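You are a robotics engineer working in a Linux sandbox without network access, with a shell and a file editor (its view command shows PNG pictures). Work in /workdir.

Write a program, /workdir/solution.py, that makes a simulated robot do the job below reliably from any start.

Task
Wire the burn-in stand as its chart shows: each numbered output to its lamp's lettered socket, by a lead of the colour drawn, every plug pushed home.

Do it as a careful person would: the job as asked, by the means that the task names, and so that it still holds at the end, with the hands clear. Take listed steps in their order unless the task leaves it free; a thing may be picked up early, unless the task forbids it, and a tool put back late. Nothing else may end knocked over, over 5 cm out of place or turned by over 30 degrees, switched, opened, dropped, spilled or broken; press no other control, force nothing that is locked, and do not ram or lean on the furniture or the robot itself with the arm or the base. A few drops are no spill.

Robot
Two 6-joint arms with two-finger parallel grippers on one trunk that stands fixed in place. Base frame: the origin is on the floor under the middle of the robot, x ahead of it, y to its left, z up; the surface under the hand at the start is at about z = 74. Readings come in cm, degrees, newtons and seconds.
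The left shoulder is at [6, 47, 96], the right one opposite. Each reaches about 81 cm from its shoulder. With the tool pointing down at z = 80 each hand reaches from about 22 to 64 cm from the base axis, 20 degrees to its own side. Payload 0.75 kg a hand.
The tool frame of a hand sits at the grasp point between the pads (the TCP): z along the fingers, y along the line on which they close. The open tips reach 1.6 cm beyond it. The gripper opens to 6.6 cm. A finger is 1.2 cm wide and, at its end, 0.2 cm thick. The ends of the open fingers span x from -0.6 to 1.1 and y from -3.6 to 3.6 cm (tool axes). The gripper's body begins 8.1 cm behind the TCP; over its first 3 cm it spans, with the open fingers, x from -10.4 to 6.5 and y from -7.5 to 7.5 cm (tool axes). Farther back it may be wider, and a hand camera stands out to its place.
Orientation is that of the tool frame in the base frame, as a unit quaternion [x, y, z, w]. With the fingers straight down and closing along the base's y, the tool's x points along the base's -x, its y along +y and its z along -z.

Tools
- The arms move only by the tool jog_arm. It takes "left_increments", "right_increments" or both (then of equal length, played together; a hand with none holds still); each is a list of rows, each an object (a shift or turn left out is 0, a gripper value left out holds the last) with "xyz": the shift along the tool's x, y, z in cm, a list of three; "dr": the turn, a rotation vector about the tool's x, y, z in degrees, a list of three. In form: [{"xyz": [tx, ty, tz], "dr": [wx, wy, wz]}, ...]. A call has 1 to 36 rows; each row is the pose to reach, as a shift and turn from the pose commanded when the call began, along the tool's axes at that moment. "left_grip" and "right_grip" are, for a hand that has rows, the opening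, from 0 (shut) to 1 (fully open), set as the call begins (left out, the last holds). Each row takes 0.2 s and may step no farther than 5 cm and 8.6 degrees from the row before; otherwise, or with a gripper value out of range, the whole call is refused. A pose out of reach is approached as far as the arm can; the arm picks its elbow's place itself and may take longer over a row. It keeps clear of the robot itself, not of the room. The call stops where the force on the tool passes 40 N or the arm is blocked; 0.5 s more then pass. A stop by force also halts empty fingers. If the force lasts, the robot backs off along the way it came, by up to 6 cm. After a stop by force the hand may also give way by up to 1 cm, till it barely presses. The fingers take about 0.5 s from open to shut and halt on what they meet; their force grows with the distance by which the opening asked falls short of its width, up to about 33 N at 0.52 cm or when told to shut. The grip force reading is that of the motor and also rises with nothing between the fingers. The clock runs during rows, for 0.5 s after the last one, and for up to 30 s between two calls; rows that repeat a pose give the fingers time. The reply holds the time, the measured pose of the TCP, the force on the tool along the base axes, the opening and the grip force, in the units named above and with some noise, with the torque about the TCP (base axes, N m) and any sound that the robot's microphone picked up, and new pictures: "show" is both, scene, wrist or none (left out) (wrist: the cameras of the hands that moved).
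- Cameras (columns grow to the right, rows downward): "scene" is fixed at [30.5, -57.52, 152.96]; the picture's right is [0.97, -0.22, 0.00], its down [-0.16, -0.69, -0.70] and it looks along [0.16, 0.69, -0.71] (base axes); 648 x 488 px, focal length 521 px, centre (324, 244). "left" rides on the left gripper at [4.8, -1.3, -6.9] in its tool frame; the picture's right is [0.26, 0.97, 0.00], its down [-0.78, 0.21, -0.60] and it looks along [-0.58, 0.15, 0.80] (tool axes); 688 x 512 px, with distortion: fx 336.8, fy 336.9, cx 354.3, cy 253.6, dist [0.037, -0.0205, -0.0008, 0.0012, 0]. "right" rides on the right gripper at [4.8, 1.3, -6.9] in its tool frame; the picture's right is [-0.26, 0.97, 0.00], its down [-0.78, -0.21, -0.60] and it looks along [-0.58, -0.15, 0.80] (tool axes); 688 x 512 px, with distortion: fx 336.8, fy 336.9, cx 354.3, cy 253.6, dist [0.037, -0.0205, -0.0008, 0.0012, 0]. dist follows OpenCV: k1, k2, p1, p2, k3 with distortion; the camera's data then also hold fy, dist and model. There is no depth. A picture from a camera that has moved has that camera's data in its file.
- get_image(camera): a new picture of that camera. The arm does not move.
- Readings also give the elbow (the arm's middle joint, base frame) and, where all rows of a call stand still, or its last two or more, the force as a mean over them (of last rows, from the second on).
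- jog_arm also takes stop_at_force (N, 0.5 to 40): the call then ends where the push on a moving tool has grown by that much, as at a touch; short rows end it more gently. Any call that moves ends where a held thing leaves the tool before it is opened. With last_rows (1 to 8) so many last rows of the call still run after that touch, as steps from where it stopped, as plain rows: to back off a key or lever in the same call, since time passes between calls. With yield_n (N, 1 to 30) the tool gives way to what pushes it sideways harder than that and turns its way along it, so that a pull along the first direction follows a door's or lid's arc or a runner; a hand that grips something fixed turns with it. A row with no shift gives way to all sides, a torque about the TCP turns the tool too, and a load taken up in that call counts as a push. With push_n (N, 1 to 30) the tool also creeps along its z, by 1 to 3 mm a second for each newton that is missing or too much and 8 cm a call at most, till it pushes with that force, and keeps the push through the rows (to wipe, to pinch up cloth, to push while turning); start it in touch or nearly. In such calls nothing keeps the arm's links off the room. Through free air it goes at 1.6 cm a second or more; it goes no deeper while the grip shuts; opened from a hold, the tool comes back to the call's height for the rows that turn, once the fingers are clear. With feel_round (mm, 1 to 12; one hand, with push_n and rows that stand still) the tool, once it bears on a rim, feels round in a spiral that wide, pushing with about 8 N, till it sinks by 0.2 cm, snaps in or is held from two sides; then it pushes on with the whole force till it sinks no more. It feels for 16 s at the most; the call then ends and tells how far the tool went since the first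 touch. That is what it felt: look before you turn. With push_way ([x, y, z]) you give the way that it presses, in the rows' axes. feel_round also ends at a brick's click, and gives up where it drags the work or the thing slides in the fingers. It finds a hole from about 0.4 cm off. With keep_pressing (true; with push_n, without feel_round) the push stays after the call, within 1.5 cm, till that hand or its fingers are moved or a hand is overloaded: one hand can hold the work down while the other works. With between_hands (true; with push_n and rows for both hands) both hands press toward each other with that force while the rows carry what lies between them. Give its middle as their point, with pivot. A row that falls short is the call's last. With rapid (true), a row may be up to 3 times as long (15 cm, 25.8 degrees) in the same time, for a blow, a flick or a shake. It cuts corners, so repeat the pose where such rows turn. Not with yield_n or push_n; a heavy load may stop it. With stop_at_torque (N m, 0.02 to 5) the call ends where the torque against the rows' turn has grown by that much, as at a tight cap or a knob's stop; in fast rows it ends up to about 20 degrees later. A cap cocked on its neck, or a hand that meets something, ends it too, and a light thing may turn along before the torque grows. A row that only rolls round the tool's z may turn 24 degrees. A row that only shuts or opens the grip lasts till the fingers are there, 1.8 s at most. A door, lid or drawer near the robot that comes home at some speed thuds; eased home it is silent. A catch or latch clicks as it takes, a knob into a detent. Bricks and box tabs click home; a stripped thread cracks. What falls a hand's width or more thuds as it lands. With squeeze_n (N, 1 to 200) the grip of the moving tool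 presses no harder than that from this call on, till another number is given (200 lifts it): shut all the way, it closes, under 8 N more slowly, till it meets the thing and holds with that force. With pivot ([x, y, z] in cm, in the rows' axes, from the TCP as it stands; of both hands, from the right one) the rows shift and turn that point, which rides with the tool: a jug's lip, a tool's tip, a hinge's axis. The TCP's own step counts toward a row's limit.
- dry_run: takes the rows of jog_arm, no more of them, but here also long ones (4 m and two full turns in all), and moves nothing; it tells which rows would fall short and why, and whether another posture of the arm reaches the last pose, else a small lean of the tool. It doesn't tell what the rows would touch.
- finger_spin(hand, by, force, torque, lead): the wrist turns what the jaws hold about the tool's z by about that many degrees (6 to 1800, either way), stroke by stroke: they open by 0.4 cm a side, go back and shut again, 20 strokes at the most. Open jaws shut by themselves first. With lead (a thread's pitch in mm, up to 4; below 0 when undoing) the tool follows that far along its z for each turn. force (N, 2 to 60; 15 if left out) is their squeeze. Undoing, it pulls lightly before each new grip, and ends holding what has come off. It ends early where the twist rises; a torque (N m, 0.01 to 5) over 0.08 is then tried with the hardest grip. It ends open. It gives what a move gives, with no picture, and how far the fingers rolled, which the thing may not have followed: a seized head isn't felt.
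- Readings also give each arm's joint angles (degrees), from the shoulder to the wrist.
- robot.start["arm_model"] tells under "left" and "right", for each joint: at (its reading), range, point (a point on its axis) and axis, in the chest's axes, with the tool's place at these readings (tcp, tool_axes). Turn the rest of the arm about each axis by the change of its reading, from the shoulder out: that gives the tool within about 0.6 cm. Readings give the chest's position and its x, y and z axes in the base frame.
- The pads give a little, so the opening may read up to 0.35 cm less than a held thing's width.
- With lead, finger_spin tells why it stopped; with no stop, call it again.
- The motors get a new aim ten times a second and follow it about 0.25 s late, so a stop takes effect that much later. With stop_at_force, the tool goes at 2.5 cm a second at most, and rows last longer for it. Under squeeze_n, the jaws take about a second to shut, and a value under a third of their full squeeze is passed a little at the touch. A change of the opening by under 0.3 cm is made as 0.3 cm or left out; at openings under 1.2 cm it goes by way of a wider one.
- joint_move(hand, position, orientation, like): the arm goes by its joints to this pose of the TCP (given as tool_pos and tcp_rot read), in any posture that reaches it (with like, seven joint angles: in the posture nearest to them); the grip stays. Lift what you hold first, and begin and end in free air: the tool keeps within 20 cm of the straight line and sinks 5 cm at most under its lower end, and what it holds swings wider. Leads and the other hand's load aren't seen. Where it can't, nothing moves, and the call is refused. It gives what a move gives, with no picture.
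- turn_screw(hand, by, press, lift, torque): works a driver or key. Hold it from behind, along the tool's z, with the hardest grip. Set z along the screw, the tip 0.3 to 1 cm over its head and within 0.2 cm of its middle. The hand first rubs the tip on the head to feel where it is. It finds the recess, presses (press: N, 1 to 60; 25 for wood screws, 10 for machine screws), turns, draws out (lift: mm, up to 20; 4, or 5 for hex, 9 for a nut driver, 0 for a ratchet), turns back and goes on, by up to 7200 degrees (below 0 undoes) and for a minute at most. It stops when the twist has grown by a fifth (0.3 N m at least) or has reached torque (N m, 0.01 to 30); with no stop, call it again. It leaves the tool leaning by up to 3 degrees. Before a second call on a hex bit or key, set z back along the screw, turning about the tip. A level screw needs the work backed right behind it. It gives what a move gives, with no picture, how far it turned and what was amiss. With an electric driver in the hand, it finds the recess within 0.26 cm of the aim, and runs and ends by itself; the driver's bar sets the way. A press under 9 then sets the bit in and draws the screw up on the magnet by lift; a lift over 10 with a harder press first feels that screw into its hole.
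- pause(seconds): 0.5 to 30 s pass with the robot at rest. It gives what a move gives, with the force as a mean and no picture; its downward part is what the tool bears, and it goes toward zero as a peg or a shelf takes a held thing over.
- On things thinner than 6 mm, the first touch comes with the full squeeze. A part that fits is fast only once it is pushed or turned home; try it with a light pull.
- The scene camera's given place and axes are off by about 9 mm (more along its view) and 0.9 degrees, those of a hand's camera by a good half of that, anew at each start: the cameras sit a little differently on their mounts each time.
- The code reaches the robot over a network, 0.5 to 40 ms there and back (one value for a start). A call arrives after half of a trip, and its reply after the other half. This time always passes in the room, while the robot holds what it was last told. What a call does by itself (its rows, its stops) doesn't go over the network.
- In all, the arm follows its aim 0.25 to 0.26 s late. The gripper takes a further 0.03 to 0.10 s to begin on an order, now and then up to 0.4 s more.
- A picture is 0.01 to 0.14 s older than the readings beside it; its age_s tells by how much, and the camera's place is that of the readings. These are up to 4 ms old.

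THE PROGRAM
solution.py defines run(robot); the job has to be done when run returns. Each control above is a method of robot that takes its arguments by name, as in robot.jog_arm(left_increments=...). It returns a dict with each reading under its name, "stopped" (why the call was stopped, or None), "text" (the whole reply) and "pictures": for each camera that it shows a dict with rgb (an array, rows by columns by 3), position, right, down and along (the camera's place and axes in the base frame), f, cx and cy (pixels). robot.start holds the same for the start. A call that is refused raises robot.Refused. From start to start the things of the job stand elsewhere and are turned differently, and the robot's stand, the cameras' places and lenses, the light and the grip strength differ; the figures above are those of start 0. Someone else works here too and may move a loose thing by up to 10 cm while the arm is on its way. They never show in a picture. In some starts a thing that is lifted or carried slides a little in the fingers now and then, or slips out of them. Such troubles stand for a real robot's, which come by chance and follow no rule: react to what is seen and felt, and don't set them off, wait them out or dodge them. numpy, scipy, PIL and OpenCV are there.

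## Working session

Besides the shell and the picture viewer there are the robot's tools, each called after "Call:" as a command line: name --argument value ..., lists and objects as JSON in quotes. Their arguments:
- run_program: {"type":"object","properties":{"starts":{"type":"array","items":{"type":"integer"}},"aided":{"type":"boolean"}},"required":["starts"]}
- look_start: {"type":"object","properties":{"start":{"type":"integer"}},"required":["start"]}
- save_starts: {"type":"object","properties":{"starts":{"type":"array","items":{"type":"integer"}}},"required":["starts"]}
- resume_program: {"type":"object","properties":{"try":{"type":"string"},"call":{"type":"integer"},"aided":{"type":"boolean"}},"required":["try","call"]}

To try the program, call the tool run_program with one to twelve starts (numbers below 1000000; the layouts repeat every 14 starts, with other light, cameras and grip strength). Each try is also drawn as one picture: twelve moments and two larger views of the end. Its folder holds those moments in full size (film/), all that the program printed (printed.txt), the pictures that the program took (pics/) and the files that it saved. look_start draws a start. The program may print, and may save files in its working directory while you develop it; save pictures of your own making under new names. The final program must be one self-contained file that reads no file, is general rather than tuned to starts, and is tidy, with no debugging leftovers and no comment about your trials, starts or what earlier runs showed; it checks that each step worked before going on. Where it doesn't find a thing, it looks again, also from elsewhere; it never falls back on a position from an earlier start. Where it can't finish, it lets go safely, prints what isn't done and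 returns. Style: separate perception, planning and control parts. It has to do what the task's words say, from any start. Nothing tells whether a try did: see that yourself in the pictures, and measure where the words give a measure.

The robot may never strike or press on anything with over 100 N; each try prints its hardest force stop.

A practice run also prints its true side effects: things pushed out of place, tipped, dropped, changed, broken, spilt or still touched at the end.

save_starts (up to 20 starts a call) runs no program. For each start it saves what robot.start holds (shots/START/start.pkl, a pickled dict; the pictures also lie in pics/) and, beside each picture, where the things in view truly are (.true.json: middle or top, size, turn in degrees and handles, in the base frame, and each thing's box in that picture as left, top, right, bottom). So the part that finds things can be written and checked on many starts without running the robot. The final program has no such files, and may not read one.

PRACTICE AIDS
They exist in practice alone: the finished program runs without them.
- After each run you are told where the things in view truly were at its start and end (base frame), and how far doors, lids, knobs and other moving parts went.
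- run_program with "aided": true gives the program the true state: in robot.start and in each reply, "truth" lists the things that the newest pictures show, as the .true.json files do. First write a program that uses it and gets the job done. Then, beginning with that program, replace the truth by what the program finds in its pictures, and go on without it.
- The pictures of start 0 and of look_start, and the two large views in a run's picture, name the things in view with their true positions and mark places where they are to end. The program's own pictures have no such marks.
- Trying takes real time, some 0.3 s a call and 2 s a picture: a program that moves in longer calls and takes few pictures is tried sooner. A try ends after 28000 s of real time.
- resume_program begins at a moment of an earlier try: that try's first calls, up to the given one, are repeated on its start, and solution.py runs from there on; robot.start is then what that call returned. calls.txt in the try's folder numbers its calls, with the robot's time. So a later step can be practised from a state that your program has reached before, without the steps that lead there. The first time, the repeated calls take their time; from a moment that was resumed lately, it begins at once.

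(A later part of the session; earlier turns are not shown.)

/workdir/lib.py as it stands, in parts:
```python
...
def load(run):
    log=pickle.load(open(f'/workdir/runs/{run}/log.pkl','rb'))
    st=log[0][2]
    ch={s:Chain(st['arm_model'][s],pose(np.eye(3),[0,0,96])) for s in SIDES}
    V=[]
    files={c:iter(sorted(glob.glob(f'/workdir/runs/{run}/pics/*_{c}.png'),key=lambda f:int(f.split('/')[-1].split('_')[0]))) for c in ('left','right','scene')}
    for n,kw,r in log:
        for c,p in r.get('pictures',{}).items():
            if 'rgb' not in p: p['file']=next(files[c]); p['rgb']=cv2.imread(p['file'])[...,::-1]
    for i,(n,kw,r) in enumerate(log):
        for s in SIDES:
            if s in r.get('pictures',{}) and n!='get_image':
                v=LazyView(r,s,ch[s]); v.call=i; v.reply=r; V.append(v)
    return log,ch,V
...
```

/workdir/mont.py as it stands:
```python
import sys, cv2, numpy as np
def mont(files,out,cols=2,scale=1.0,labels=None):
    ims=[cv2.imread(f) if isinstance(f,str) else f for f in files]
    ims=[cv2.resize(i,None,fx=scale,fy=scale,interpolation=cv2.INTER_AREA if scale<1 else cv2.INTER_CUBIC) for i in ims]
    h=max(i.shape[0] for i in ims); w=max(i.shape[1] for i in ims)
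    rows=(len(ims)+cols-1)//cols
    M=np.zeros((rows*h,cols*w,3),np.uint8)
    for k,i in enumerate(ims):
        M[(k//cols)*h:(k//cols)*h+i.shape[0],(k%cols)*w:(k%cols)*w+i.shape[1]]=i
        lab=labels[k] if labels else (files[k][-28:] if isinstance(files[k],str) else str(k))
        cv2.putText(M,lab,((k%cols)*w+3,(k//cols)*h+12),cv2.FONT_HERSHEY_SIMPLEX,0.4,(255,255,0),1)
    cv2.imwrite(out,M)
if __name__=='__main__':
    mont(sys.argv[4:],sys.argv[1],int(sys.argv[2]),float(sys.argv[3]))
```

```bash
cd /workdir && cat > tmp/t.py <<'E'
exec(open('lib.py').read())
log=pickle.load(open('runs/008_start2/log.pkl','rb'))
for i in range(112,118):
    n,kw,r=log[i]; print(i,list(kw),r['left_joint angles'],r['left_tool_pos'],r['text'][r['text'].index('chest axes'):][66:])
for i in range(140,149):
    n,kw,r=log[i]; print(i,list(kw),r['right_joint angles'],r['right_tool_pos'],r['text'][r['text'].index('chest axes'):][66:])
for run in ('008_start3','008_start6'):
    log=pickle.load(open(f'runs/{run}/log.pkl','rb'))
    for n,kw,r in log[-4:]: print(run,len(kw.get('left_increments',kw.get('right_increments'))),r['left_joint angles'],r['right_joint angles'],r['text'][r['text'].index('chest axes'):][66:])
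E
python3 tmp/t.py
```

```text
112 ['show', 'right_increments', 'right_grip'] [21.9, -23.8, 0.0, 120.2, 0.1, 83.7, 23.0] [27.44, 38.34, 102.51] ops so far: 1, the hardest at 40 N
113 ['right_increments', 'right_grip'] [21.9, -23.9, 0.0, 120.4, 0.1, 83.7, 22.9] [27.4, 38.38, 102.48] ops so far: 1, the hardest at 40 N
114 ['left_increments', 'left_grip'] [14.0, -11.7, 0.0, 148.5, -172.8, 5.0, 157.5] [40.18, 38.68, 91.41] ops so far: 1, the hardest at 40 N
115 ['show', 'left_increments'] [14.0, 8.1, 0.0, 149.6, -175.4, 28.6, 161.7] [42.07, 38.79, 84.5] ops so far: 1, the hardest at 40 N
116 ['show', 'left_increments'] [13.7, 18.0, 0.0, 143.6, -170.5, 30.5, 157.7] [44.61, 39.33, 81.07] ops so far: 1, the hardest at 40 N
117 ['left_increments'] [12.1, 22.6, 0.0, 142.3, -174.5, 33.9, 160.3] [45.21, 39.68, 79.36] ops so far: 1, the hardest at 40 N
140 ['show', 'left_increments', 'left_grip'] [21.5, -23.2, 0.0, 116.9, -2.2, 89.5, 22.9] [27.18, -39.46, 104.03] ops so far: 1, the hardest at 40 N
141 ['show', 'left_increments', 'left_grip'] [21.5, -23.2, 0.0, 116.9, -2.2, 89.5, 22.9] [27.18, -39.46, 104.03] ops so far: 1, the hardest at 40 N
142 ['left_increments', 'left_grip'] [21.5, -23.2, 0.0, 116.9, -2.2, 89.5, 22.9] [27.18, -39.47, 104.03] ops so far: 1, the hardest at 40 N
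143 ['show', 'right_increments', 'right_grip'] [17.4, -0.8, 0.0, 115.4, 2.9, 86.2, 16.7] [30.24, -38.39, 94.94] ops so far: 1, the hardest at 40 N
144 ['show', 'right_increments', 'right_grip'] [27.4, 0.4, 0.0, 110.9, -4.8, 67.6, 29.7] [37.4, -32.49, 95.17] ops so far: 1, the hardest at 40 N
145 ['show', 'right_increments', 'right_grip'] [35.2, 8.4, 0.0, 102.6, 7.7, 87.0, 34.1] [30.77, -26.26, 95.23] ops so far: 1, the hardest at 40 N
146 ['show', 'right_increments', 'right_grip'] [43.2, 13.8, 0.0, 93.6, -6.0, 72.3, 45.6] [37.81, -19.92, 94.9] ops so far: 1, the hardest at 40 N
147 ['show', 'right_increments', 'right_grip'] [48.2, 23.4, 0.0, 80.0, 10.9, 91.9, 47.5] [30.78, -13.71, 95.26] ops so far: 1, the hardest at 40 N
148 ['show', 'right_increments', 'right_grip'] [49.8, 26.0, 0.0, 74.9, 5.6, 90.0, 49.5] [33.08, -11.96, 95.14] ops so far: 1, the hardest at 40 N
008_start3 5 [19.5, 23.8, 0.0, 129.7, 57.6, -19.7, -36.6] [-2.1, -12.7, 0.0, 109.7, 17.6, 100.7, -1.3] 0001, 1.0]]
008_start3 2 [19.6, 23.8, 0.0, 129.7, 56.5, -20.3, -36.0] [-2.1, -12.7, 0.0, 109.7, 17.6, 100.7, -1.3] 
008_start3 13 [23.8, 0.3, 0.0, 129.9, 125.6, -23.6, -105.3] [-2.1, -12.7, 0.0, 109.7, 17.6, 100.7, -1.3] 
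008_start3 22 [15.0, -8.6, 0.0, 139.8, 130.1, -2.9, -110.1] [-2.1, -12.7, 0.0, 109.7, 17.6, 100.7, -1.3] 
008_start6 35 [19.3, -21.8, 0.0, 116.2, -0.1, 82.7, 21.4] [33.1, 5.4, 0.0, 120.9, 171.3, -0.9, -140.1] 
008_start6 35 [19.3, -21.8, 0.0, 116.2, -0.1, 82.7, 21.4] [21.3, 4.3, 0.0, 129.3, 175.7, 27.1, -150.8] 
008_start6 36 [19.3, -21.8, 0.0, 116.2, -0.1, 82.7, 21.4] [7.2, 9.1, 0.0, 128.2, 106.7, 27.7, -95.0] 
008_start6 3 [19.3, -21.8, 0.0, 116.2, -0.1, 82.7, 21.4] [9.4, 8.7, 0.0, 128.7, 109.7, 22.6, -95.9] 
```

```bash
cd /workdir && ls && wc -l src/*.py && cat src/a_geom.py
```

```text
an1.py
an10.py
an2.py
an3.py
an4.py
an5.py
an6.py
an7.py
an8.py
an9.py
base.py
build.py
exp1.py
exp2.py
exp3.py
exp4.py
exp5.py
lib.py
mont.py
pics
runs
shots
solution.py
src
start0
tmp
tools.py
  208 src/a_geom.py
  259 src/b_calib.py
  285 src/c_leads.py
   92 src/d_plan.py
   26 src/dev.py
  160 src/e_arm.py
  187 src/f_job.py
 1217 total
"""Wires the burn-in stand as its chart shows.

Units are cm, degrees and newtons; poses are 4 x 4 matrices in the base frame.
The file has five parts: geometry, perception, planning, control and the job.
"""
import itertools

import cv2
import numpy as np
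from scipy import ndimage
from scipy.optimize import least_squares, linear_sum_assignment
from scipy.spatial.transform import Rotation

SIDES = {"left": 1, "right": -1}

# The stand, in its own frame: x into the sockets, y to the left, z up, origin amid the outputs.
COLUMNS = 8
COLUMN_PITCH = 9.0
ROW_STEP = np.array([6.0, 0.0, 5.8])
OUTPUT_HEIGHT = 3.0
SOCKET_BORE = 0.7
STAND_HALF_WIDTH = 38.5
# Steps of the stand's side profile: from this x on, it is this high.
STAND_PROFILE = ((0.0, 2.8), (6.0, 9.0), (9.8, 17.0), (20.0, 45.0))

# The chart: a point amid its lower part, its backward tilt, and where its lines start, bend and end.
CHART_ORIGIN = np.array([21.3, 0.0, 22.0])
CHART_TILT = 20.0
CHART_PITCH = 6.72
CHART_HEIGHTS = (2.4, 3.5, 10.7, 11.9)

# A plug, in its own frame: origin amid the square body, x toward the pin, z up.
COLOURS = ("red", "yellow")
BODY_HALF = np.array([1.3, 0.65, 0.65])
BODY_BEVEL = 0.2
PIN_TIP = 2.3
BOOT_END = -2.3
CORD_LENGTH = 29.6
CORD_RADIUS = 0.22

# Corners of a finger's end in the tool frame, y counted from the inner face.
FINGER_CORNERS = np.array([[0.92, -0.03, 1.6], [-0.13, -0.03, 1.6]])
FULL_OPENING = 6.6
# Outermost points of the rest of the hand, mirrored in y: finger roots, camera, rail and bracket.
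HAND_POINTS = np.array([(x, side * y, z) for side in (-1, 1) for x, y, z in (
    (-3.3, 3, -5), (3, 3, -5), (5.7, 2.4, -7), (6.6, 2.4, -8.1), (-4, 7.5, -8.1), (3, 7.5, -8.1), (-11, 3, -9.5), (-12, 3, -11.8))])


# ---------------------------------------------------------------- geometry

def unit(v):
    v = np.asarray(v, float)
    return v / np.linalg.norm(v, axis=-1, keepdims=True)


def turn(rotvec):
    """Rotation matrix of a rotation vector in degrees."""
    return cv2.Rodrigues(np.radians(np.asarray(rotvec, float)))[0]


def rotvec(matrix):
    return Rotation.from_matrix(matrix[:3, :3]).as_rotvec(degrees=True)


def pose(rotation=np.eye(3), position=(0, 0, 0)):
    frame = np.eye(4)
    frame[:3, :3], frame[:3, 3] = rotation, position
    return frame


def inverse(frame):
    return pose(frame[:3, :3].T, -frame[:3, :3].T @ frame[:3, 3])


def apply(frame, points):
    return np.asarray(points, float) @ frame[:3, :3].T + frame[:3, 3]


def shifted(frame, shift):
    return pose(frame[:3, :3], frame[:3, 3] + shift)


def difference(target, frame):
    """Shift and turn (base axes) that take frame to target."""
    return np.r_[target[:3, 3] - frame[:3, 3], rotvec(target[:3, :3] @ frame[:3, :3].T)]


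def moved(frame, step):
    return pose(turn(step[3:]) @ frame[:3, :3], frame[:3, 3] + step[:3])


def orthonormal(matrix):
    u, _, vt = np.linalg.svd(matrix)
    return u @ vt


def wrap(angle):
    return (angle + 180.0) % 360.0 - 180.0


def heading_of(direction):
    return np.degrees(np.arctan2(direction[1], direction[0]))


def hand_rotation(heading, lean):
    """Fingers down, then leaned forward by lean and turned to the heading."""
    return turn([0, 0, heading]) @ turn([0, -lean, 0]) @ np.diag([-1.0, 1.0, -1.0])


def plug_rotation(heading, pitch=0.0):
    return turn([0, 0, heading]) @ turn([0, -pitch, 0])


def socket_point(row, column):
    """Mouth of a socket in the stand's frame; row 0 holds the outputs, row 1 the lamps' sockets."""
    return row * ROW_STEP + np.array([0.0, ((COLUMNS - 1) / 2 - column) * COLUMN_PITCH, 0.0])


class Chain:
    """Forward and inverse kinematics of one arm."""

    def __init__(self, model, chest):
        self.used = [j for j, axis in enumerate(model["axis"]) if np.any(axis)]
        self.at = np.array(model["at"], float)[self.used]
        self.limits = np.array(model["range"], float)[self.used]
        self.axes = unit(np.array(model["axis"])[self.used]) @ chest[:3, :3].T
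        self.points = apply(chest, np.array(model["point"])[self.used])
        self.tool = chest @ pose(orthonormal(np.array(model["tool_axes"]).T), model["tcp"])

    def forward(self, angles):
        """The tool's pose, and each joint's axis and a point on it."""
        rotation, shift = np.eye(3), np.zeros(3)
        axes, points = np.empty((6, 3)), np.empty((6, 3))
        for j in range(6):
            axes[j], points[j] = rotation @ self.axes[j], rotation @ self.points[j] + shift
            rotation = rotation @ turn(self.axes[j] * (angles[j] - self.at[j]))
            shift = points[j] - rotation @ self.points[j]
        return pose(rotation, shift) @ self.tool, axes, points

    def jacobian(self, angles):
        tool, axes, points = self.forward(angles)
        return tool, np.vstack([np.radians(np.cross(axes, tool[:3, 3] - points)).T, axes.T])

    def solve(self, target, seed):
        """Joint angles near seed that reach the target, or None."""
        angles = np.array(seed, float)
        for _ in range(25):
            tool, jacobian = self.jacobian(angles)
            error = difference(target, tool)
            if np.abs(error).max() < 2e-3:
                return angles
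            step = np.linalg.solve(jacobian.T @ jacobian + 1e-6 * np.eye(6), jacobian.T @ error)
            angles += step * min(1.0, 20.0 / np.abs(step).max())
        return None

    def postures(self, target):
        """The postures that reach the target with the elbow up: the wrist may bend either way."""
        reach = target[:3, 3] - self.points[0]
        for bend in (60, -40):
            angles = self.solve(target, [heading_of(reach) * self.axes[0, 2], 20, 80, 0, bend, 0])
            if angles is not None:
                flipped = self.solve(target, angles * [1, 1, 1, 1, -1, 1] + [0, 0, 0, 180, 0, 180])
                return [wrap(posture) for posture in (angles, flipped) if posture is not None and self.margin(wrap(posture)) > 7]
        return []

    def margin(self, angles):
        """Degrees left to the nearest joint limit."""
        return min((angles - self.limits[:, 0]).min(), (self.limits[:, 1] - angles).min())


class Camera:
    """One picture with its lens and its pose (x right, y down, z along)."""

    def __init__(self, picture):
        self.rgb = np.asarray(picture["rgb"])
        self.matrix = np.array([[picture["f"], 0, picture["cx"]],
                                [0, picture.get("fy", picture["f"]), picture["cy"]], [0, 0, 1.0]])
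        self.distortion = np.array(picture.get("dist", np.zeros(5)), float)
        axes = np.column_stack([picture["right"], picture["down"], picture["along"]])
        self.read_pose = pose(orthonormal(axes), picture["position"])
        self.pose = self.read_pose

    def pixels(self, local):
        """Pixels of points in the camera's frame; points out of the lens's field give NaN."""
        depth = np.where(local[..., 2] > 0.5, local[..., 2], np.nan)
        x, y = local[..., 0] / depth, local[..., 1] / depth
        k1, k2, p1, p2, k3 = self.distortion
        r2 = x * x + y * y
        gain = np.where(r2 < 2.4, 1 + r2 * (k1 + r2 * (k2 + r2 * k3)), np.nan)
        u = x * gain + 2 * p1 * x * y + p2 * (r2 + 2 * x * x)
        v = y * gain + p1 * (r2 + 2 * y * y) + 2 * p2 * x * y
        return np.stack([u * self.matrix[0, 0] + self.matrix[0, 2],
                         v * self.matrix[1, 1] + self.matrix[1, 2]], -1)

    def project(self, points):
        return self.pixels(apply(inverse(self.pose), points))

    def local_rays(self, pixels):
        flat = cv2.undistortPoints(np.array(pixels, float).reshape(-1, 1, 2), self.matrix, self.distortion)
        return np.column_stack([flat[:, 0], np.ones(len(flat))])

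    def rays(self, pixels):
        return self.local_rays(pixels) @ self.pose[:3, :3].T

    def sample(self, image, points, outside=0):
        """Values of an image of this camera at a grid of points in space."""
        at = np.nan_to_num(self.project(points), nan=-9.0).astype(np.float32)
        return cv2.remap(image, at[..., 0], at[..., 1], cv2.INTER_LINEAR, borderValue=outside)
```

```bash
cd /workdir && cat src/e_arm.py src/d_plan.py
```

```text
# ---------------------------------------------------------------- control

class Setback(Exception):
    """A step did not work out; the job looks again and goes on from what it sees."""


class Arm:
    """One arm, commanded by true poses: it makes up for joint offsets and joint friction."""

    def __init__(self, robot, side, calibration):
        self.robot, self.side, self.calibration = robot, side, calibration
        chest = pose(position=np.round(robot.start["chest position"], 1))
        self.chain = Chain(robot.start["arm_model"][side], chest)
        self.play = np.array([0.28, 0.58, 0.43, 0.25, 0.15, 0.15])
        self.droop = np.zeros(6)
        self.take(robot.start)
        self.command = self.read_angles.copy()

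    def take(self, reply):
        """Reads the arm's state, refining the coarse joint readings by the finer pose reading."""
        self.reply = reply
        coarse = np.array(reply[self.side + "_joint angles"], float)[self.chain.used]
        tool, jacobian = self.chain.jacobian(coarse)
        weights = np.r_[[1 / 0.01] * 3, [1 / 0.05] * 3]
        system = np.vstack([jacobian * weights[:, None], np.eye(6) / 0.04])
        error = np.r_[difference(read_tool(reply, self.side), tool) * weights, np.zeros(6)]
        self.read_angles = coarse + np.linalg.lstsq(system, error, rcond=None)[0]

    @property
    def angles(self):
        return self.read_angles + self.calibration.offsets(self.side)

    @property
    def tool(self):
        return self.tool_at(self.angles)

    @property
    def opening(self):
        return self.reply[self.side + "_width"]

    @property
    def force(self):
        return np.array(self.reply[self.side + "_wrist_force"], float)

    def tool_at(self, angles):
        return self.chain.forward(angles)[0] @ self.calibration.finger_shift(self.side)

    def solve(self, tool, seed):
        return self.chain.solve(tool @ inverse(self.calibration.finger_shift(self.side)), seed)

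    def postures(self, tool):
        return self.chain.postures(tool @ inverse(self.calibration.finger_shift(self.side)))

    def send(self, commands, opening=None, **options):
        """Plays joint commands, given as the motors read them, as the rows of one call."""
        origin = inverse(self.chain.forward(self.command)[0])
        steps = [origin @ self.chain.forward(command)[0] for command in commands]
        options[self.side + "_increments"] = [{"xyz": step[:3, 3].tolist(), "dr": rotvec(step).tolist()} for step in steps]
        if opening is not None:
            options[self.side + "_grip"] = float(np.clip(opening / FULL_OPENING, 0, 1))
        self.take(self.robot.jog_arm(**options))
        self.command = np.array(commands[-1])
        if self.reply["stopped"]:
            self.command = self.read_angles.copy()
        elif np.abs(self.command - self.read_angles).max() > 4:
            same = self.chain.solve(self.chain.forward(self.command)[0], self.read_angles)
            self.command = self.command if same is None else same
        return self.reply

    def fine_rows(self, commands):
        """The commands, with more put in wherever a row would be too long."""
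        rows, previous = [], self.command
        for command in commands:
            step = difference(self.chain.forward(command)[0], self.chain.forward(previous)[0])
            count = int(max(np.linalg.norm(step[:3]) / 4.2, np.linalg.norm(step[3:]) / 7.5, np.abs(command - previous).max() / 10)) + 1
            rows += [previous + (command - previous) * (n + 1) / count for n in range(count)]
            previous = command
        return rows

    def follow(self, path, hold=1, **options):
        """Goes through postures, leading each joint by its play in the way that it turns."""
        offsets = self.calibration.offsets(self.side)
        commands, previous, way = [], self.angles, np.zeros(6)
        lead = self.command - self.read_angles
        for angles in path:
            way = np.where(np.abs(angles - previous) > 0.01, np.sign(angles - previous), way)
            commands.append(angles - offsets + np.where(way != 0, self.droop + way * self.play, lead))
            previous = angles
        commands = self.fine_rows(commands + [commands[-1]] * hold)
        before = self.read_angles
        for first in range(0, len(commands), 36):
            last = first + 36 >= len(commands)
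            if self.send(commands[first:first + 36], **{k: v for k, v in options.items() if last or k != "show"})["stopped"]:
                return self.reply
        lead = self.command - self.read_angles
        turned = way * (self.read_angles - before) > 0.08
        droop = np.where(turned, lead - way * self.play, np.clip(self.droop, lead - self.play, lead + self.play))
        self.droop = np.clip(droop, -1.5, 1.5)
        return self.reply

    def move(self, *targets, pace=2.5, **options):
        """Takes the tool straight from pose to pose, easing in at the end."""
        start, path = self.tool, [self.angles]
        for target in targets:
            step = difference(target, start)
            count = int(np.ceil(max(np.linalg.norm(step[:3]) / pace, np.linalg.norm(step[3:]) / (2.5 * pace), 1)))
            easing = [0.35, 0.1, 0] if target is targets[-1] else [0]
            for share in np.r_[np.arange(1, count), count - np.array(easing)] / count:
                path.append(self.solve(moved(start, step * share), path[-1]))
                if path[-1] is None:
                    raise Setback("a pose is out of reach")
            start = target
        return self.follow(path[1:], **options)

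    def swing(self, goal, **options):
        """Goes to a posture through free air: the wrist's joints turn evenly while the fingertips go straight."""
        start, origin = self.angles, self.tool[:3, 3]
        shift = self.tool_at(goal)[:3, 3] - origin
        count = int(max(np.linalg.norm(shift) / 3.5, np.abs(goal - start).max() / 8)) + 1
        path = []
        for share in np.r_[np.arange(1, count), count - np.array([0.35, 0.1])] / count:
            angles = start + share * (goal - start)
            for _ in range(4):
                tool, jacobian = self.chain.jacobian(angles)
                miss, lever = origin + share * shift - tool[:3, 3], jacobian[:3, :3]
                angles[:3] += np.linalg.solve(lever.T @ lever + 0.003 * np.eye(3), lever.T @ miss)
                angles[2] = max(angles[2], 15)
            path.append(angles)
        return self.follow(path + [goal], **options)

    def go(self, tool, **options):
        """Swings to a pose, with the wrist as little rolled as can be; False if it is out of reach."""
        postures = self.postures(tool)
        if postures:
            self.swing(min(postures, key=lambda posture: abs(posture[3])), **options)
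        return bool(postures)

    def settle(self, target, tolerance=0.05, tries=3):
        """Creeps the last bit to a pose."""
        for _ in range(tries):
            error = difference(target, self.tool)
            if np.linalg.norm(error[:3]) < tolerance and np.linalg.norm(error[3:]) < 1.0:
                break
            goal = self.solve(target, self.angles)
            self.follow([self.angles + share * (goal - self.angles) for share in (0.5, 1.0)])

    def stay(self, rows=1, **options):
        return self.send([self.command] * rows, **options)

    def view(self):
        """The newest picture of this hand's camera."""
        view = HandView(self.reply, self.side, self.chain)
        self.calibration.aim(view)
        return view

    def look(self):
        self.stay(show="wrist")
        return self.view()


# ---------------------------------------------------------------- planning

GRIP_OPENING = 2.5
STAND_OFF = 3.5


def grip_pose(lean, raised=0.0):
    """The tool's pose in the frame of a plug that it grips, with the fingertips just clear of the table."""
    rotation = hand_rotation(0, lean)
    corner = FINGER_CORNERS[0 if lean >= 0 else 1] * [1, 0, 1]
    return pose(rotation, np.array([-0.35, 0, 0.18 + raised - BODY_HALF[2]]) - rotation @ corner)


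def seated_pose(stand, socket, gap=0.0):
    """A plug's pose before a socket, with this gap between its body and the stand."""
    return stand @ pose(position=socket_point(*socket) - [BODY_HALF[0] + gap, 0, 0])


def levelled(frame):
    """A plug's pose without its roll, which the fingers undo."""
    return pose(plug_rotation(heading_of(frame[:3, 0]), np.degrees(np.arcsin(frame[2, 0]))), frame[:3, 3])


def hand_clearance(stand, tool):
    """Height of the hand, less its fingers, above the table and the stand."""
    points = apply(inverse(stand) @ tool, HAND_POINTS)
    floor = np.full(len(points), -OUTPUT_HEIGHT)
    for front, height in STAND_PROFILE:
        floor[(points[:, 0] > front - 0.8) & (np.abs(points[:, 1]) < STAND_HALF_WIDTH + 1)] = height
    return (points[:, 2] - floor).min()


def approach_poses(grasp, frame):
    """Tool poses on the way down to a grasp on the plug with this frame."""
    back = -unit(frame[:3, 0] * [1, 1, 0])
    return [shifted(grasp, back * behind + [0, 0, above]) for behind, above in ((4, 14), (2, 4.5), (0, 1.7), (0, 0))]


def carry_poses(stand, frame, socket):
    """Plug poses from where it lies to its stand-off before a socket."""
    ready = seated_pose(stand, socket, STAND_OFF)
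    lifted = shifted(frame, [0, 0, max(ready[2, 3] + 1 - frame[2, 3], 2)])
    return [lifted, shifted(ready, [0, 0, 1]), ready]


def route_cost(arm, stand, tools, seed):
    """How awkward it is to take the tool straight from pose to pose, starting in a posture; inf if it can't be done."""
    path = [seed]
    for start, end in zip(tools, tools[1:]):
        step = difference(end, start)
        count = int(max(np.linalg.norm(step[:3]) / 4, np.linalg.norm(step[3:]) / 8)) + 1
        for share in np.arange(1, count + 1) / count:
            tool = moved(start, step * share)
            path.append(arm.solve(tool, path[-1]))
            if path[-1] is None or arm.chain.margin(path[-1]) < 7 or hand_clearance(stand, tool) < 1:
                return np.inf
    path = np.array(path)
    bend = path[:, 4] * np.sign(seed[4])
    if bend.min() < 5 or path[:, 2].min() < 18:
        return np.inf
    return (0.2 * max(0, 14 - bend.min()) + 0.3 * max(0, 16 - bend[-1]) + 0.1 * max(0, 38 - path[:, 2].min())
            + 0.4 * (seed[4] < 0))


class Transfer:
    """A way to take one plug somewhere: by which arm, at what lean, and the posture to start from."""

    def __init__(self, arm, lean, posture, cost):
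        self.arm, self.lean, self.posture, self.cost = arm, lean, posture, cost


def plan_transfer(arms, stand, frame, way, leans=(35, 40, 30, 45, 50, 25)):
    """The easiest transfer of a plug from its frame along a way of plug poses, or None."""
    best = None
    for arm, lean in itertools.product(arms, leans):
        lean_cost = 0.1 * abs(lean - 37)
        if best is not None and best.cost <= lean_cost + 0.2:
            continue
        grip = grip_pose(lean)
        tools = approach_poses(frame @ grip, frame) + [place @ grip for place in way]
        for posture in arm.postures(tools[0]):
            cost = lean_cost + route_cost(arm, stand, tools, posture)
            if cost < (np.inf if best is None else best.cost):
                best = Transfer(arm, lean, posture, cost)
    return best


def plan_insertion(arms, stand, plug, socket):
    frame = levelled(plug.frame)
    return plan_transfer(arms, stand, frame, carry_poses(stand, frame, socket) + [seated_pose(stand, socket, -0.5)])
```

```bash
cd /workdir && cat src/f_job.py src/dev.py lib.py build.py
```

```text
# ---------------------------------------------------------------- the job

CALIBRATION_POSES = ((34, 14, 96, 0, 30), (38, 26, 92, 15, 25), (42, 34, 84, 0, 45), (40, 22, 82, -25, 25), (40, 18, 86, 10, 40),
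                     (40, 8, 88, -20, 35), (46, 14, 88, 0, 35), (38, 10, 94, 10, 10), (34, 14, 100, 0, 55))


class Job:
    def __init__(self, robot):
        self.robot = robot
        self.calibration = Calibration()
        self.arms = {side: Arm(robot, side, self.calibration) for side in SIDES}
        self.chart = None
        self.seated = {}
        self.active = None

    @property
    def stand(self):
        return self.calibration.stand

    def park(self, side):
        self.arms[side].go(pose(hand_rotation(0, 0), [28, 38 * SIDES[side], 104]), opening=FULL_OPENING)

    def use(self, side):
        """The arm of that side, with the other one out of its way."""
        if self.active not in (None, side):
            self.park(self.active)
        self.active = side
        return self.arms[side]

    def calibrate(self):
        calibration, views = self.calibration, {side: [] for side in SIDES}
        for side in SIDES:
            self.park(side)
        for side, sign in SIDES.items():
            arm = self.use(side)
            for x, y, z, heading, lean in CALIBRATION_POSES:
                arm.go(pose(hand_rotation(sign * heading, lean), [x, sign * y, z]), show="wrist")
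                views[side].append(arm.view())
                note(side, arm.angles, difference(pose(hand_rotation(sign * heading, lean), [x, sign * y, z]), arm.tool))  # dev
        every = views["left"] + views["right"]
        any(calibration.search(view, 74.0) for view in every)
        for side in SIDES:
            calibration.add_fingers(views[side], self.arms[side].opening)
            for view in views[side]:
                if calibration.add(view, 10 if len(calibration.sightings[side]) < 3 else 4, 6):
                    calibration.solve()
        calibration.renumber(calibration.columns_seen()[0])
        calibration.sightings = {side: [] for side in SIDES}
        counts = [calibration.add(view, 2.5) for view in every]
        fit = calibration.solve()
        note("calibrated", counts, calibration.columns_seen(), calibration.place, calibration.errors, np.sqrt(np.mean(fit.fun ** 2)))  # dev
        keep("cal", (calibration.place, calibration.errors))  # dev
        for view in every:
            calibration.aim(view)
        self.chart = read_chart(every, self.stand)
        note("chart", self.chart)  # dev

    def survey(self, low, high):
        """Pictures of the table between two values of y, from above."""
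        places = list(enumerate(np.linspace(low, high, int((high - low) / 7) + 2)))
        views = []
        for side in sorted(SIDES, key=lambda side: side != self.active):
            own = [(n, y) for n, y in places if y * SIDES[side] >= 0]
            if own and abs(own[0][1] - self.arms[side].tool[1, 3]) > abs(own[-1][1] - self.arms[side].tool[1, 3]):
                own.reverse()
            for n, y in own:
                arm = self.use(side)
                x, lean = ((31, -18), (38, 5))[n % 2]
                if arm.go(pose(hand_rotation(0, lean), [x, y, 95]), opening=FULL_OPENING, show="wrist"):
                    views.append(arm.view())
        return views

    def see_leads(self, low, high):
        """The loose plugs between two values of y, and the seated ones, each with its mate."""
        views, table = self.survey(low, high), self.calibration.table
        seated = [Plug(colour, seated_pose(self.stand, socket), socket=socket) for socket, colour in self.seated.items()]
        loose = [plug for plug in find_plugs(views, [17, low - 15, table], [self.stand[0, 3] + 6, high + 15])
                 if all(np.linalg.norm(plug.centre - other.centre) > 1.5 for other in seated)]
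        open_ends = [plug for plug in seated if self.other_socket(plug.socket) not in self.seated]
        pair_plugs(views, loose + open_ends, table)
        keep("survey", (len(self.robot.log), len(views), [(p.colour, p.frame, p.quality, p.socket, p.cord, p.doubt) for p in loose + open_ends]))  # dev
        note("survey", len(views), "loose", len(loose), "paired", sum(p.mate is not None for p in loose + open_ends))  # dev
        return loose, open_ends

    def other_socket(self, socket):
        return next(ends[1 - socket[0]] for ends in (((0, output), (1, lamp)) for output, lamp, _ in self.chart) if socket in ends)

    def pick(self, plug, transfer):
        """Grips a plug; returns its pose in the tool frame."""
        arm, grip, frame = self.use(transfer.arm.side), grip_pose(transfer.lean), levelled(plug.frame)
        arm.swing(transfer.posture, opening=GRIP_OPENING)
        note("over", arm.side, transfer.lean, round(transfer.cost, 2), arm.angles, transfer.posture)  # dev
        views = []
        for stage in (1, 2):
            arm.move(approach_poses(frame @ grip, frame)[stage], show="wrist")
            views.append(arm.view())
            seen, match, area = fit_body(views, plug.colour, frame, [0.5, 0.5, 0.2, 3, 4, 6])
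            note(" approach", stage, difference(seen, levelled(plug.frame)), round(match, 2), round(area, 1), "z", round(seen[2, 3] - self.calibration.table, 2))  # dev
            if match < 0.6:
                raise Setback("the plug is no longer where it was")
            frame = levelled(seen)
        arm.move(frame @ grip, pace=0.6)
        note(" down", difference(frame @ grip, arm.tool), arm.force)  # dev
        arm.settle(frame @ grip, tolerance=0.1, tries=1)
        held = inverse(arm.tool) @ frame
        arm.stay(4, opening=0)
        note(" shut", arm.opening, difference(frame @ grip, arm.tool))  # dev
        if abs(arm.opening - 1.18) > 0.15:
            raise Setback("the fingers did not close on the plug alone")
        return held

    def see_held(self, arm, colour, held):
        """The pose of the gripped plug in the tool frame, as the newest picture shows it."""
        seen, match, area = fit_body([arm.view()], colour, arm.tool @ held, [0.3, 0.1, 0.3, 1, 10, 1])
        note(" held", difference(inverse(held) @ inverse(arm.tool) @ seen, np.eye(4)), round(match, 2), round(area, 1), arm.opening)  # dev
        if match < 0.65 or arm.opening < 1.0:
            raise Setback("the plug has left the fingers")
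        return inverse(arm.tool) @ seen

    def insert(self, arm, colour, held, socket):
        stand = self.stand
        arm.move(*[place @ inverse(held) for place in carry_poses(stand, arm.tool @ held, socket)], pace=1.5, show="wrist")
        held = self.see_held(arm, colour, held)
        aim = socket_shift(arm.view(), stand, socket)
        note(" aim", aim, arm.force)  # dev
        if aim is not None:
            stand = shifted(stand, aim)
        target = seated_pose(stand, socket, 1.35) @ inverse(held)
        arm.move(target, pace=0.8)
        arm.settle(target)
        arm.look()
        held = self.see_held(arm, colour, held)
        note(" mouth", difference(seated_pose(stand, socket, 1.35), arm.tool @ held), arm.angles)  # dev
        start = arm.reply["time"]  # dev
        reply = arm.stay(5, push_n=20, push_way=(arm.tool[:3, :3].T @ stand[:3, 0]).tolist(), feel_round=4)
        note(" push", reply.get("heard"), reply.get(f"the {arm.side} tool went since the first touch"), difference(seated_pose(stand, socket), arm.tool @ held), reply[arm.side + "_mean force"], round(reply["time"] - start, 1), str(reply["stopped"])[24:70])  # dev
        if "snap" not in str(reply.get("heard")):
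            raise Setback("the plug did not snap in")
        self.seated[socket] = colour

    def withdraw(self, arm):
        arm.stay(2, opening=GRIP_OPENING)
        tool = arm.tool
        arm.move(shifted(tool, [-1, 0, 3]), shifted(tool, [min(-1, 44 - tool[0, 3]), 0, max(3, 91 - tool[2, 3])]))

    def wire(self, plug, socket):
        note("wire", COLOURS[plug.colour], plug.centre, round(plug.heading), "->", socket, self.calibration.socket(*socket), "call", len(self.robot.log))  # dev
        transfer = plan_insertion(self.arms.values(), self.stand, plug, socket)
        if transfer is None:
            note("NO PLAN")  # dev
            return False
        try:
            self.insert(transfer.arm, plug.colour, self.pick(plug, transfer), socket)
        except Setback as setback:
            note("SETBACK", setback)  # dev
        self.withdraw(transfer.arm)
        return socket in self.seated

    def work(self):
        self.calibrate()
        middle = self.stand[1, 3]
        for output, lamp, colour in self.chart:
            loose, _ = self.see_leads(self.calibration.socket(0, output)[1] - 22, middle + 38 if output < 3 else self.calibration.socket(0, output)[1] + 22)
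            leads = [plug for plug in loose if plug.colour == colour and plug.mate is not None and plug.mate.socket is None]
            if not leads:
                continue
            plug = max(leads, key=lambda p: p.centre[1] + p.mate.centre[1] + (0.1 if lamp > output else -0.1) * p.centre[1] - (0.1 if lamp > output else -0.1) * p.mate.centre[1])
            if not self.wire(plug, (0, output)):
                continue
            y = self.calibration.socket(0, output)[1]
            _, ends = self.see_leads(y - 14, y + 14)
            for end in ends:
                if end.socket == (0, output) and end.mate is not None:
                    self.wire(end.mate, (1, lamp))
        self.see_leads(middle - 35, middle + 35)
        self.park(self.active)
        print(sorted(self.seated))


def run(robot):
    robot = Rec(robot)  # dev
    try:  # dev
        Job(robot).work()
    finally:  # dev
        robot.save()  # dev


import pickle, time
np.set_printoptions(precision=2,suppress=True,linewidth=200)
KEPT=[]
def note(*a):
    with open('notes.txt','a') as f: print(*a,file=f)
def keep(name,value):
    import copy; KEPT.append((name,copy.deepcopy(value)))
class Rec:
    """records all calls"""
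    def __init__(s, robot):
        s._r=robot; s.start=robot.start; s.Refused=robot.Refused; s.log=[('start',{},s.strip(robot.start))]
    def strip(s,r):
        r=dict(r); r['pictures']={k:{a:b for a,b in p.items() if a!='rgb'} for k,p in r.get('pictures',{}).items()}; return r
    def __getattr__(s, name):
        f=getattr(s._r,name)
        def call(**kw):
            r=f(**kw); s.log.append((name,kw,s.strip(r)))
            if r.get('stopped') and 'feel_round' not in kw: note('   STOPPED',len(s.log)-1,r['stopped'])
            if r.get('heard') and 'feel_round' not in kw: note('   HEARD',len(s.log)-1,r['heard'])
            return r
        return call
    def save(s):
        note('end',s.log[-1][2]['time'],len(s.log),'cpu',time.process_time())
        pickle.dump(s.log,open('log.pkl','wb')); pickle.dump(KEPT,open('kept.pkl','wb'))
import sys,pickle,time,glob
for f in sorted(glob.glob('/workdir/src/[a-z]_*.py')): exec(compile(open(f).read(),f,'exec'))
from mont import mont
np.set_printoptions(precision=2,suppress=True,linewidth=190)
def note(*a): print(*a)
def keep(*a): pass
class LazyView(HandView):
    def __init__(s,*a):
        global colour_maps
        real=colour_maps; colour_maps=lambda rgb:None
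        super().__init__(*a); colour_maps=real; del s.maps
    def __getattr__(s,n):
        if n=='maps': s.maps=colour_maps(s.rgb); return s.maps
        raise AttributeError(n)
def kept(run,name): return [v for n,v in pickle.load(open(f'/workdir/runs/{run}/kept.pkl','rb')) if n==name]
def load(run):
    log=pickle.load(open(f'/workdir/runs/{run}/log.pkl','rb'))
    st=log[0][2]
    ch={s:Chain(st['arm_model'][s],pose(np.eye(3),[0,0,96])) for s in SIDES}
    V=[]
    files={c:iter(sorted(glob.glob(f'/workdir/runs/{run}/pics/*_{c}.png'),key=lambda f:int(f.split('/')[-1].split('_')[0]))) for c in ('left','right','scene')}
    for n,kw,r in log:
        for c,p in r.get('pictures',{}).items():
            if 'rgb' not in p: p['file']=next(files[c]); p['rgb']=cv2.imread(p['file'])[...,::-1]
    for i,(n,kw,r) in enumerate(log):
        for s in SIDES:
            if s in r.get('pictures',{}) and n!='get_image':
                v=LazyView(r,s,ch[s]); v.call=i; v.reply=r; V.append(v)
    return log,ch,V
def loadcal(run):
    log,ch,V=load(run)
    C=Calibration(); C.place,C.errors=pickle.load(open(f'/workdir/runs/{run}/cal.pkl','rb')) if run<'008' else kept(run,'cal')[0]
    for v in V: C.aim(v)
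    return log,ch,V,C
def true_tool(r,s,ch,C):
    q=np.array(r[s+'_joint angles'])[ch[s].used]
    return ch[s].forward(q+C.offsets(s))[0]@C.finger_shift(s)
def truths(log):
    T={}
    for n,kw,r in log:
        for t in r.get('truth',[]):
            if 'plug' in t['name']: T[tuple(np.round(t['centre'][:2],0))]=t
    return list(T.values())
def truth_frame(t):
    F=pose(plug_rotation(t['yaw']+90),t['centre']); F[2,3]=74.65
    return F@pose(position=[0.8,0,0])
def topdown(views,z,x0=18,x1=60,y0=-55,y1=55,s=10):
    xs=np.arange(x1,x0,-1/s); ys=np.arange(y1,y0,-1/s)
    G=np.zeros((len(xs),len(ys),3)); G[...,0]=xs[:,None]; G[...,1]=ys[None]; G[...,2]=z
    acc=np.zeros(G.shape); W=np.zeros(G.shape[:2])
    for v in views:
        w=v.sample(v.maps,G)[...,3]*(1/np.linalg.norm(G-v.pose[:3,3],axis=2))**6*1e8
        acc+=v.sample(v.rgb,G)*w[...,None]; W+=w
    im=np.clip(1.3*acc/(W[...,None]+1e-9),0,255).astype(np.uint8)[...,::-1].copy()
    px=lambda p:(int(round((y1-p[1])*s)),int(round((x1-p[0])*s)))
    return im,px,G
def surveys(run,which=None,y0=-60,y1=55,s=8):
    log,ch,V,C=loadcal(run); ims=[]
    for k,(call,n,plugs) in enumerate(kept(run,'survey')):
        if which is not None and k not in which: continue
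        S=[v for v in V if v.call<call][-n:]
        im,px,G=topdown(S,75,x0=18,x1=58,y0=y0,y1=y1,s=s)
        for c,F,q,sock,cord,doubt in plugs:
            cv2.arrowedLine(im,px(F[:3,3]),px(apply(F,[3,0,0])),(255,255,255) if cord is not None else (255,0,255),1)
            if cord is not None: cv2.polylines(im,[np.array([px(p) for p in cord])],False,(255,128,0),1)
        cv2.putText(im,f'call {call}',(30,12),0,0.4,(255,255,255))
        ims.append(im)
    return ims
def pics(run,calls,out='tmp/m.png',cols=3,scale=0.66,crop=None,gain=1.4):
    log,ch,V=load(run); W=[v for v in V if v.call in calls]
    ims=[np.clip(v.rgb[::-1,::-1,::-1]*gain,0,255).astype(np.uint8) for v in W] if crop is None else [np.clip(v.rgb[crop[0]:crop[1],crop[2]:crop[3]][::-1,::-1,::-1]*gain,0,255).astype(np.uint8) for v in W]
    mont(ims,out,cols,scale,[f'{v.call} {v.side}' for v in W])
def leads(run,side):
    """per call: read angles, command angles, joint torque from wrench"""
    log=pickle.load(open(f'/workdir/runs/{run}/log.pkl','rb'))
    class Rb: start=log[0][2]
    A=Arm(Rb,side,Calibration()); cmd=A.chain.forward(A.read_angles)[0]; out=[]; ok=True
    for i,(n,kw,r) in enumerate(log[1:],1):
        if side+'_increments' not in kw: continue
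        A.take(r); row=kw[side+'_increments'][-1]
        cmd=cmd@pose(turn(row['dr']),row['xyz'])
        if r['stopped']: cmd=A.chain.forward(A.read_angles)[0]; ok=True
        elif 'push_n' in kw: ok=False
        q=A.chain.solve(cmd,A.read_angles)
        if q is None or not ok: continue
        J=A.chain.jacobian(A.read_angles)[1]
        tau=(np.degrees(J[:3])/100).T@np.array(r[side+'_wrist_force'])+J[3:].T@np.array(r[side+'_wrist_torque'])
        out.append((i,A.read_angles.copy(),q,tau,r))
    return out
import sys,glob,re
src=''.join(open(f).read() for f in sorted(glob.glob('/workdir/src/[a-z]_*.py')))
if 'final' in sys.argv:
    src=''.join(l for l in src.splitlines(True) if not l.rstrip().endswith('# dev'))
else: src+=open('/workdir/src/dev.py').read()
compile(src,'solution.py','exec')
open('/workdir/solution.py','w').write(src); print(len(src.splitlines()),'lines')
```

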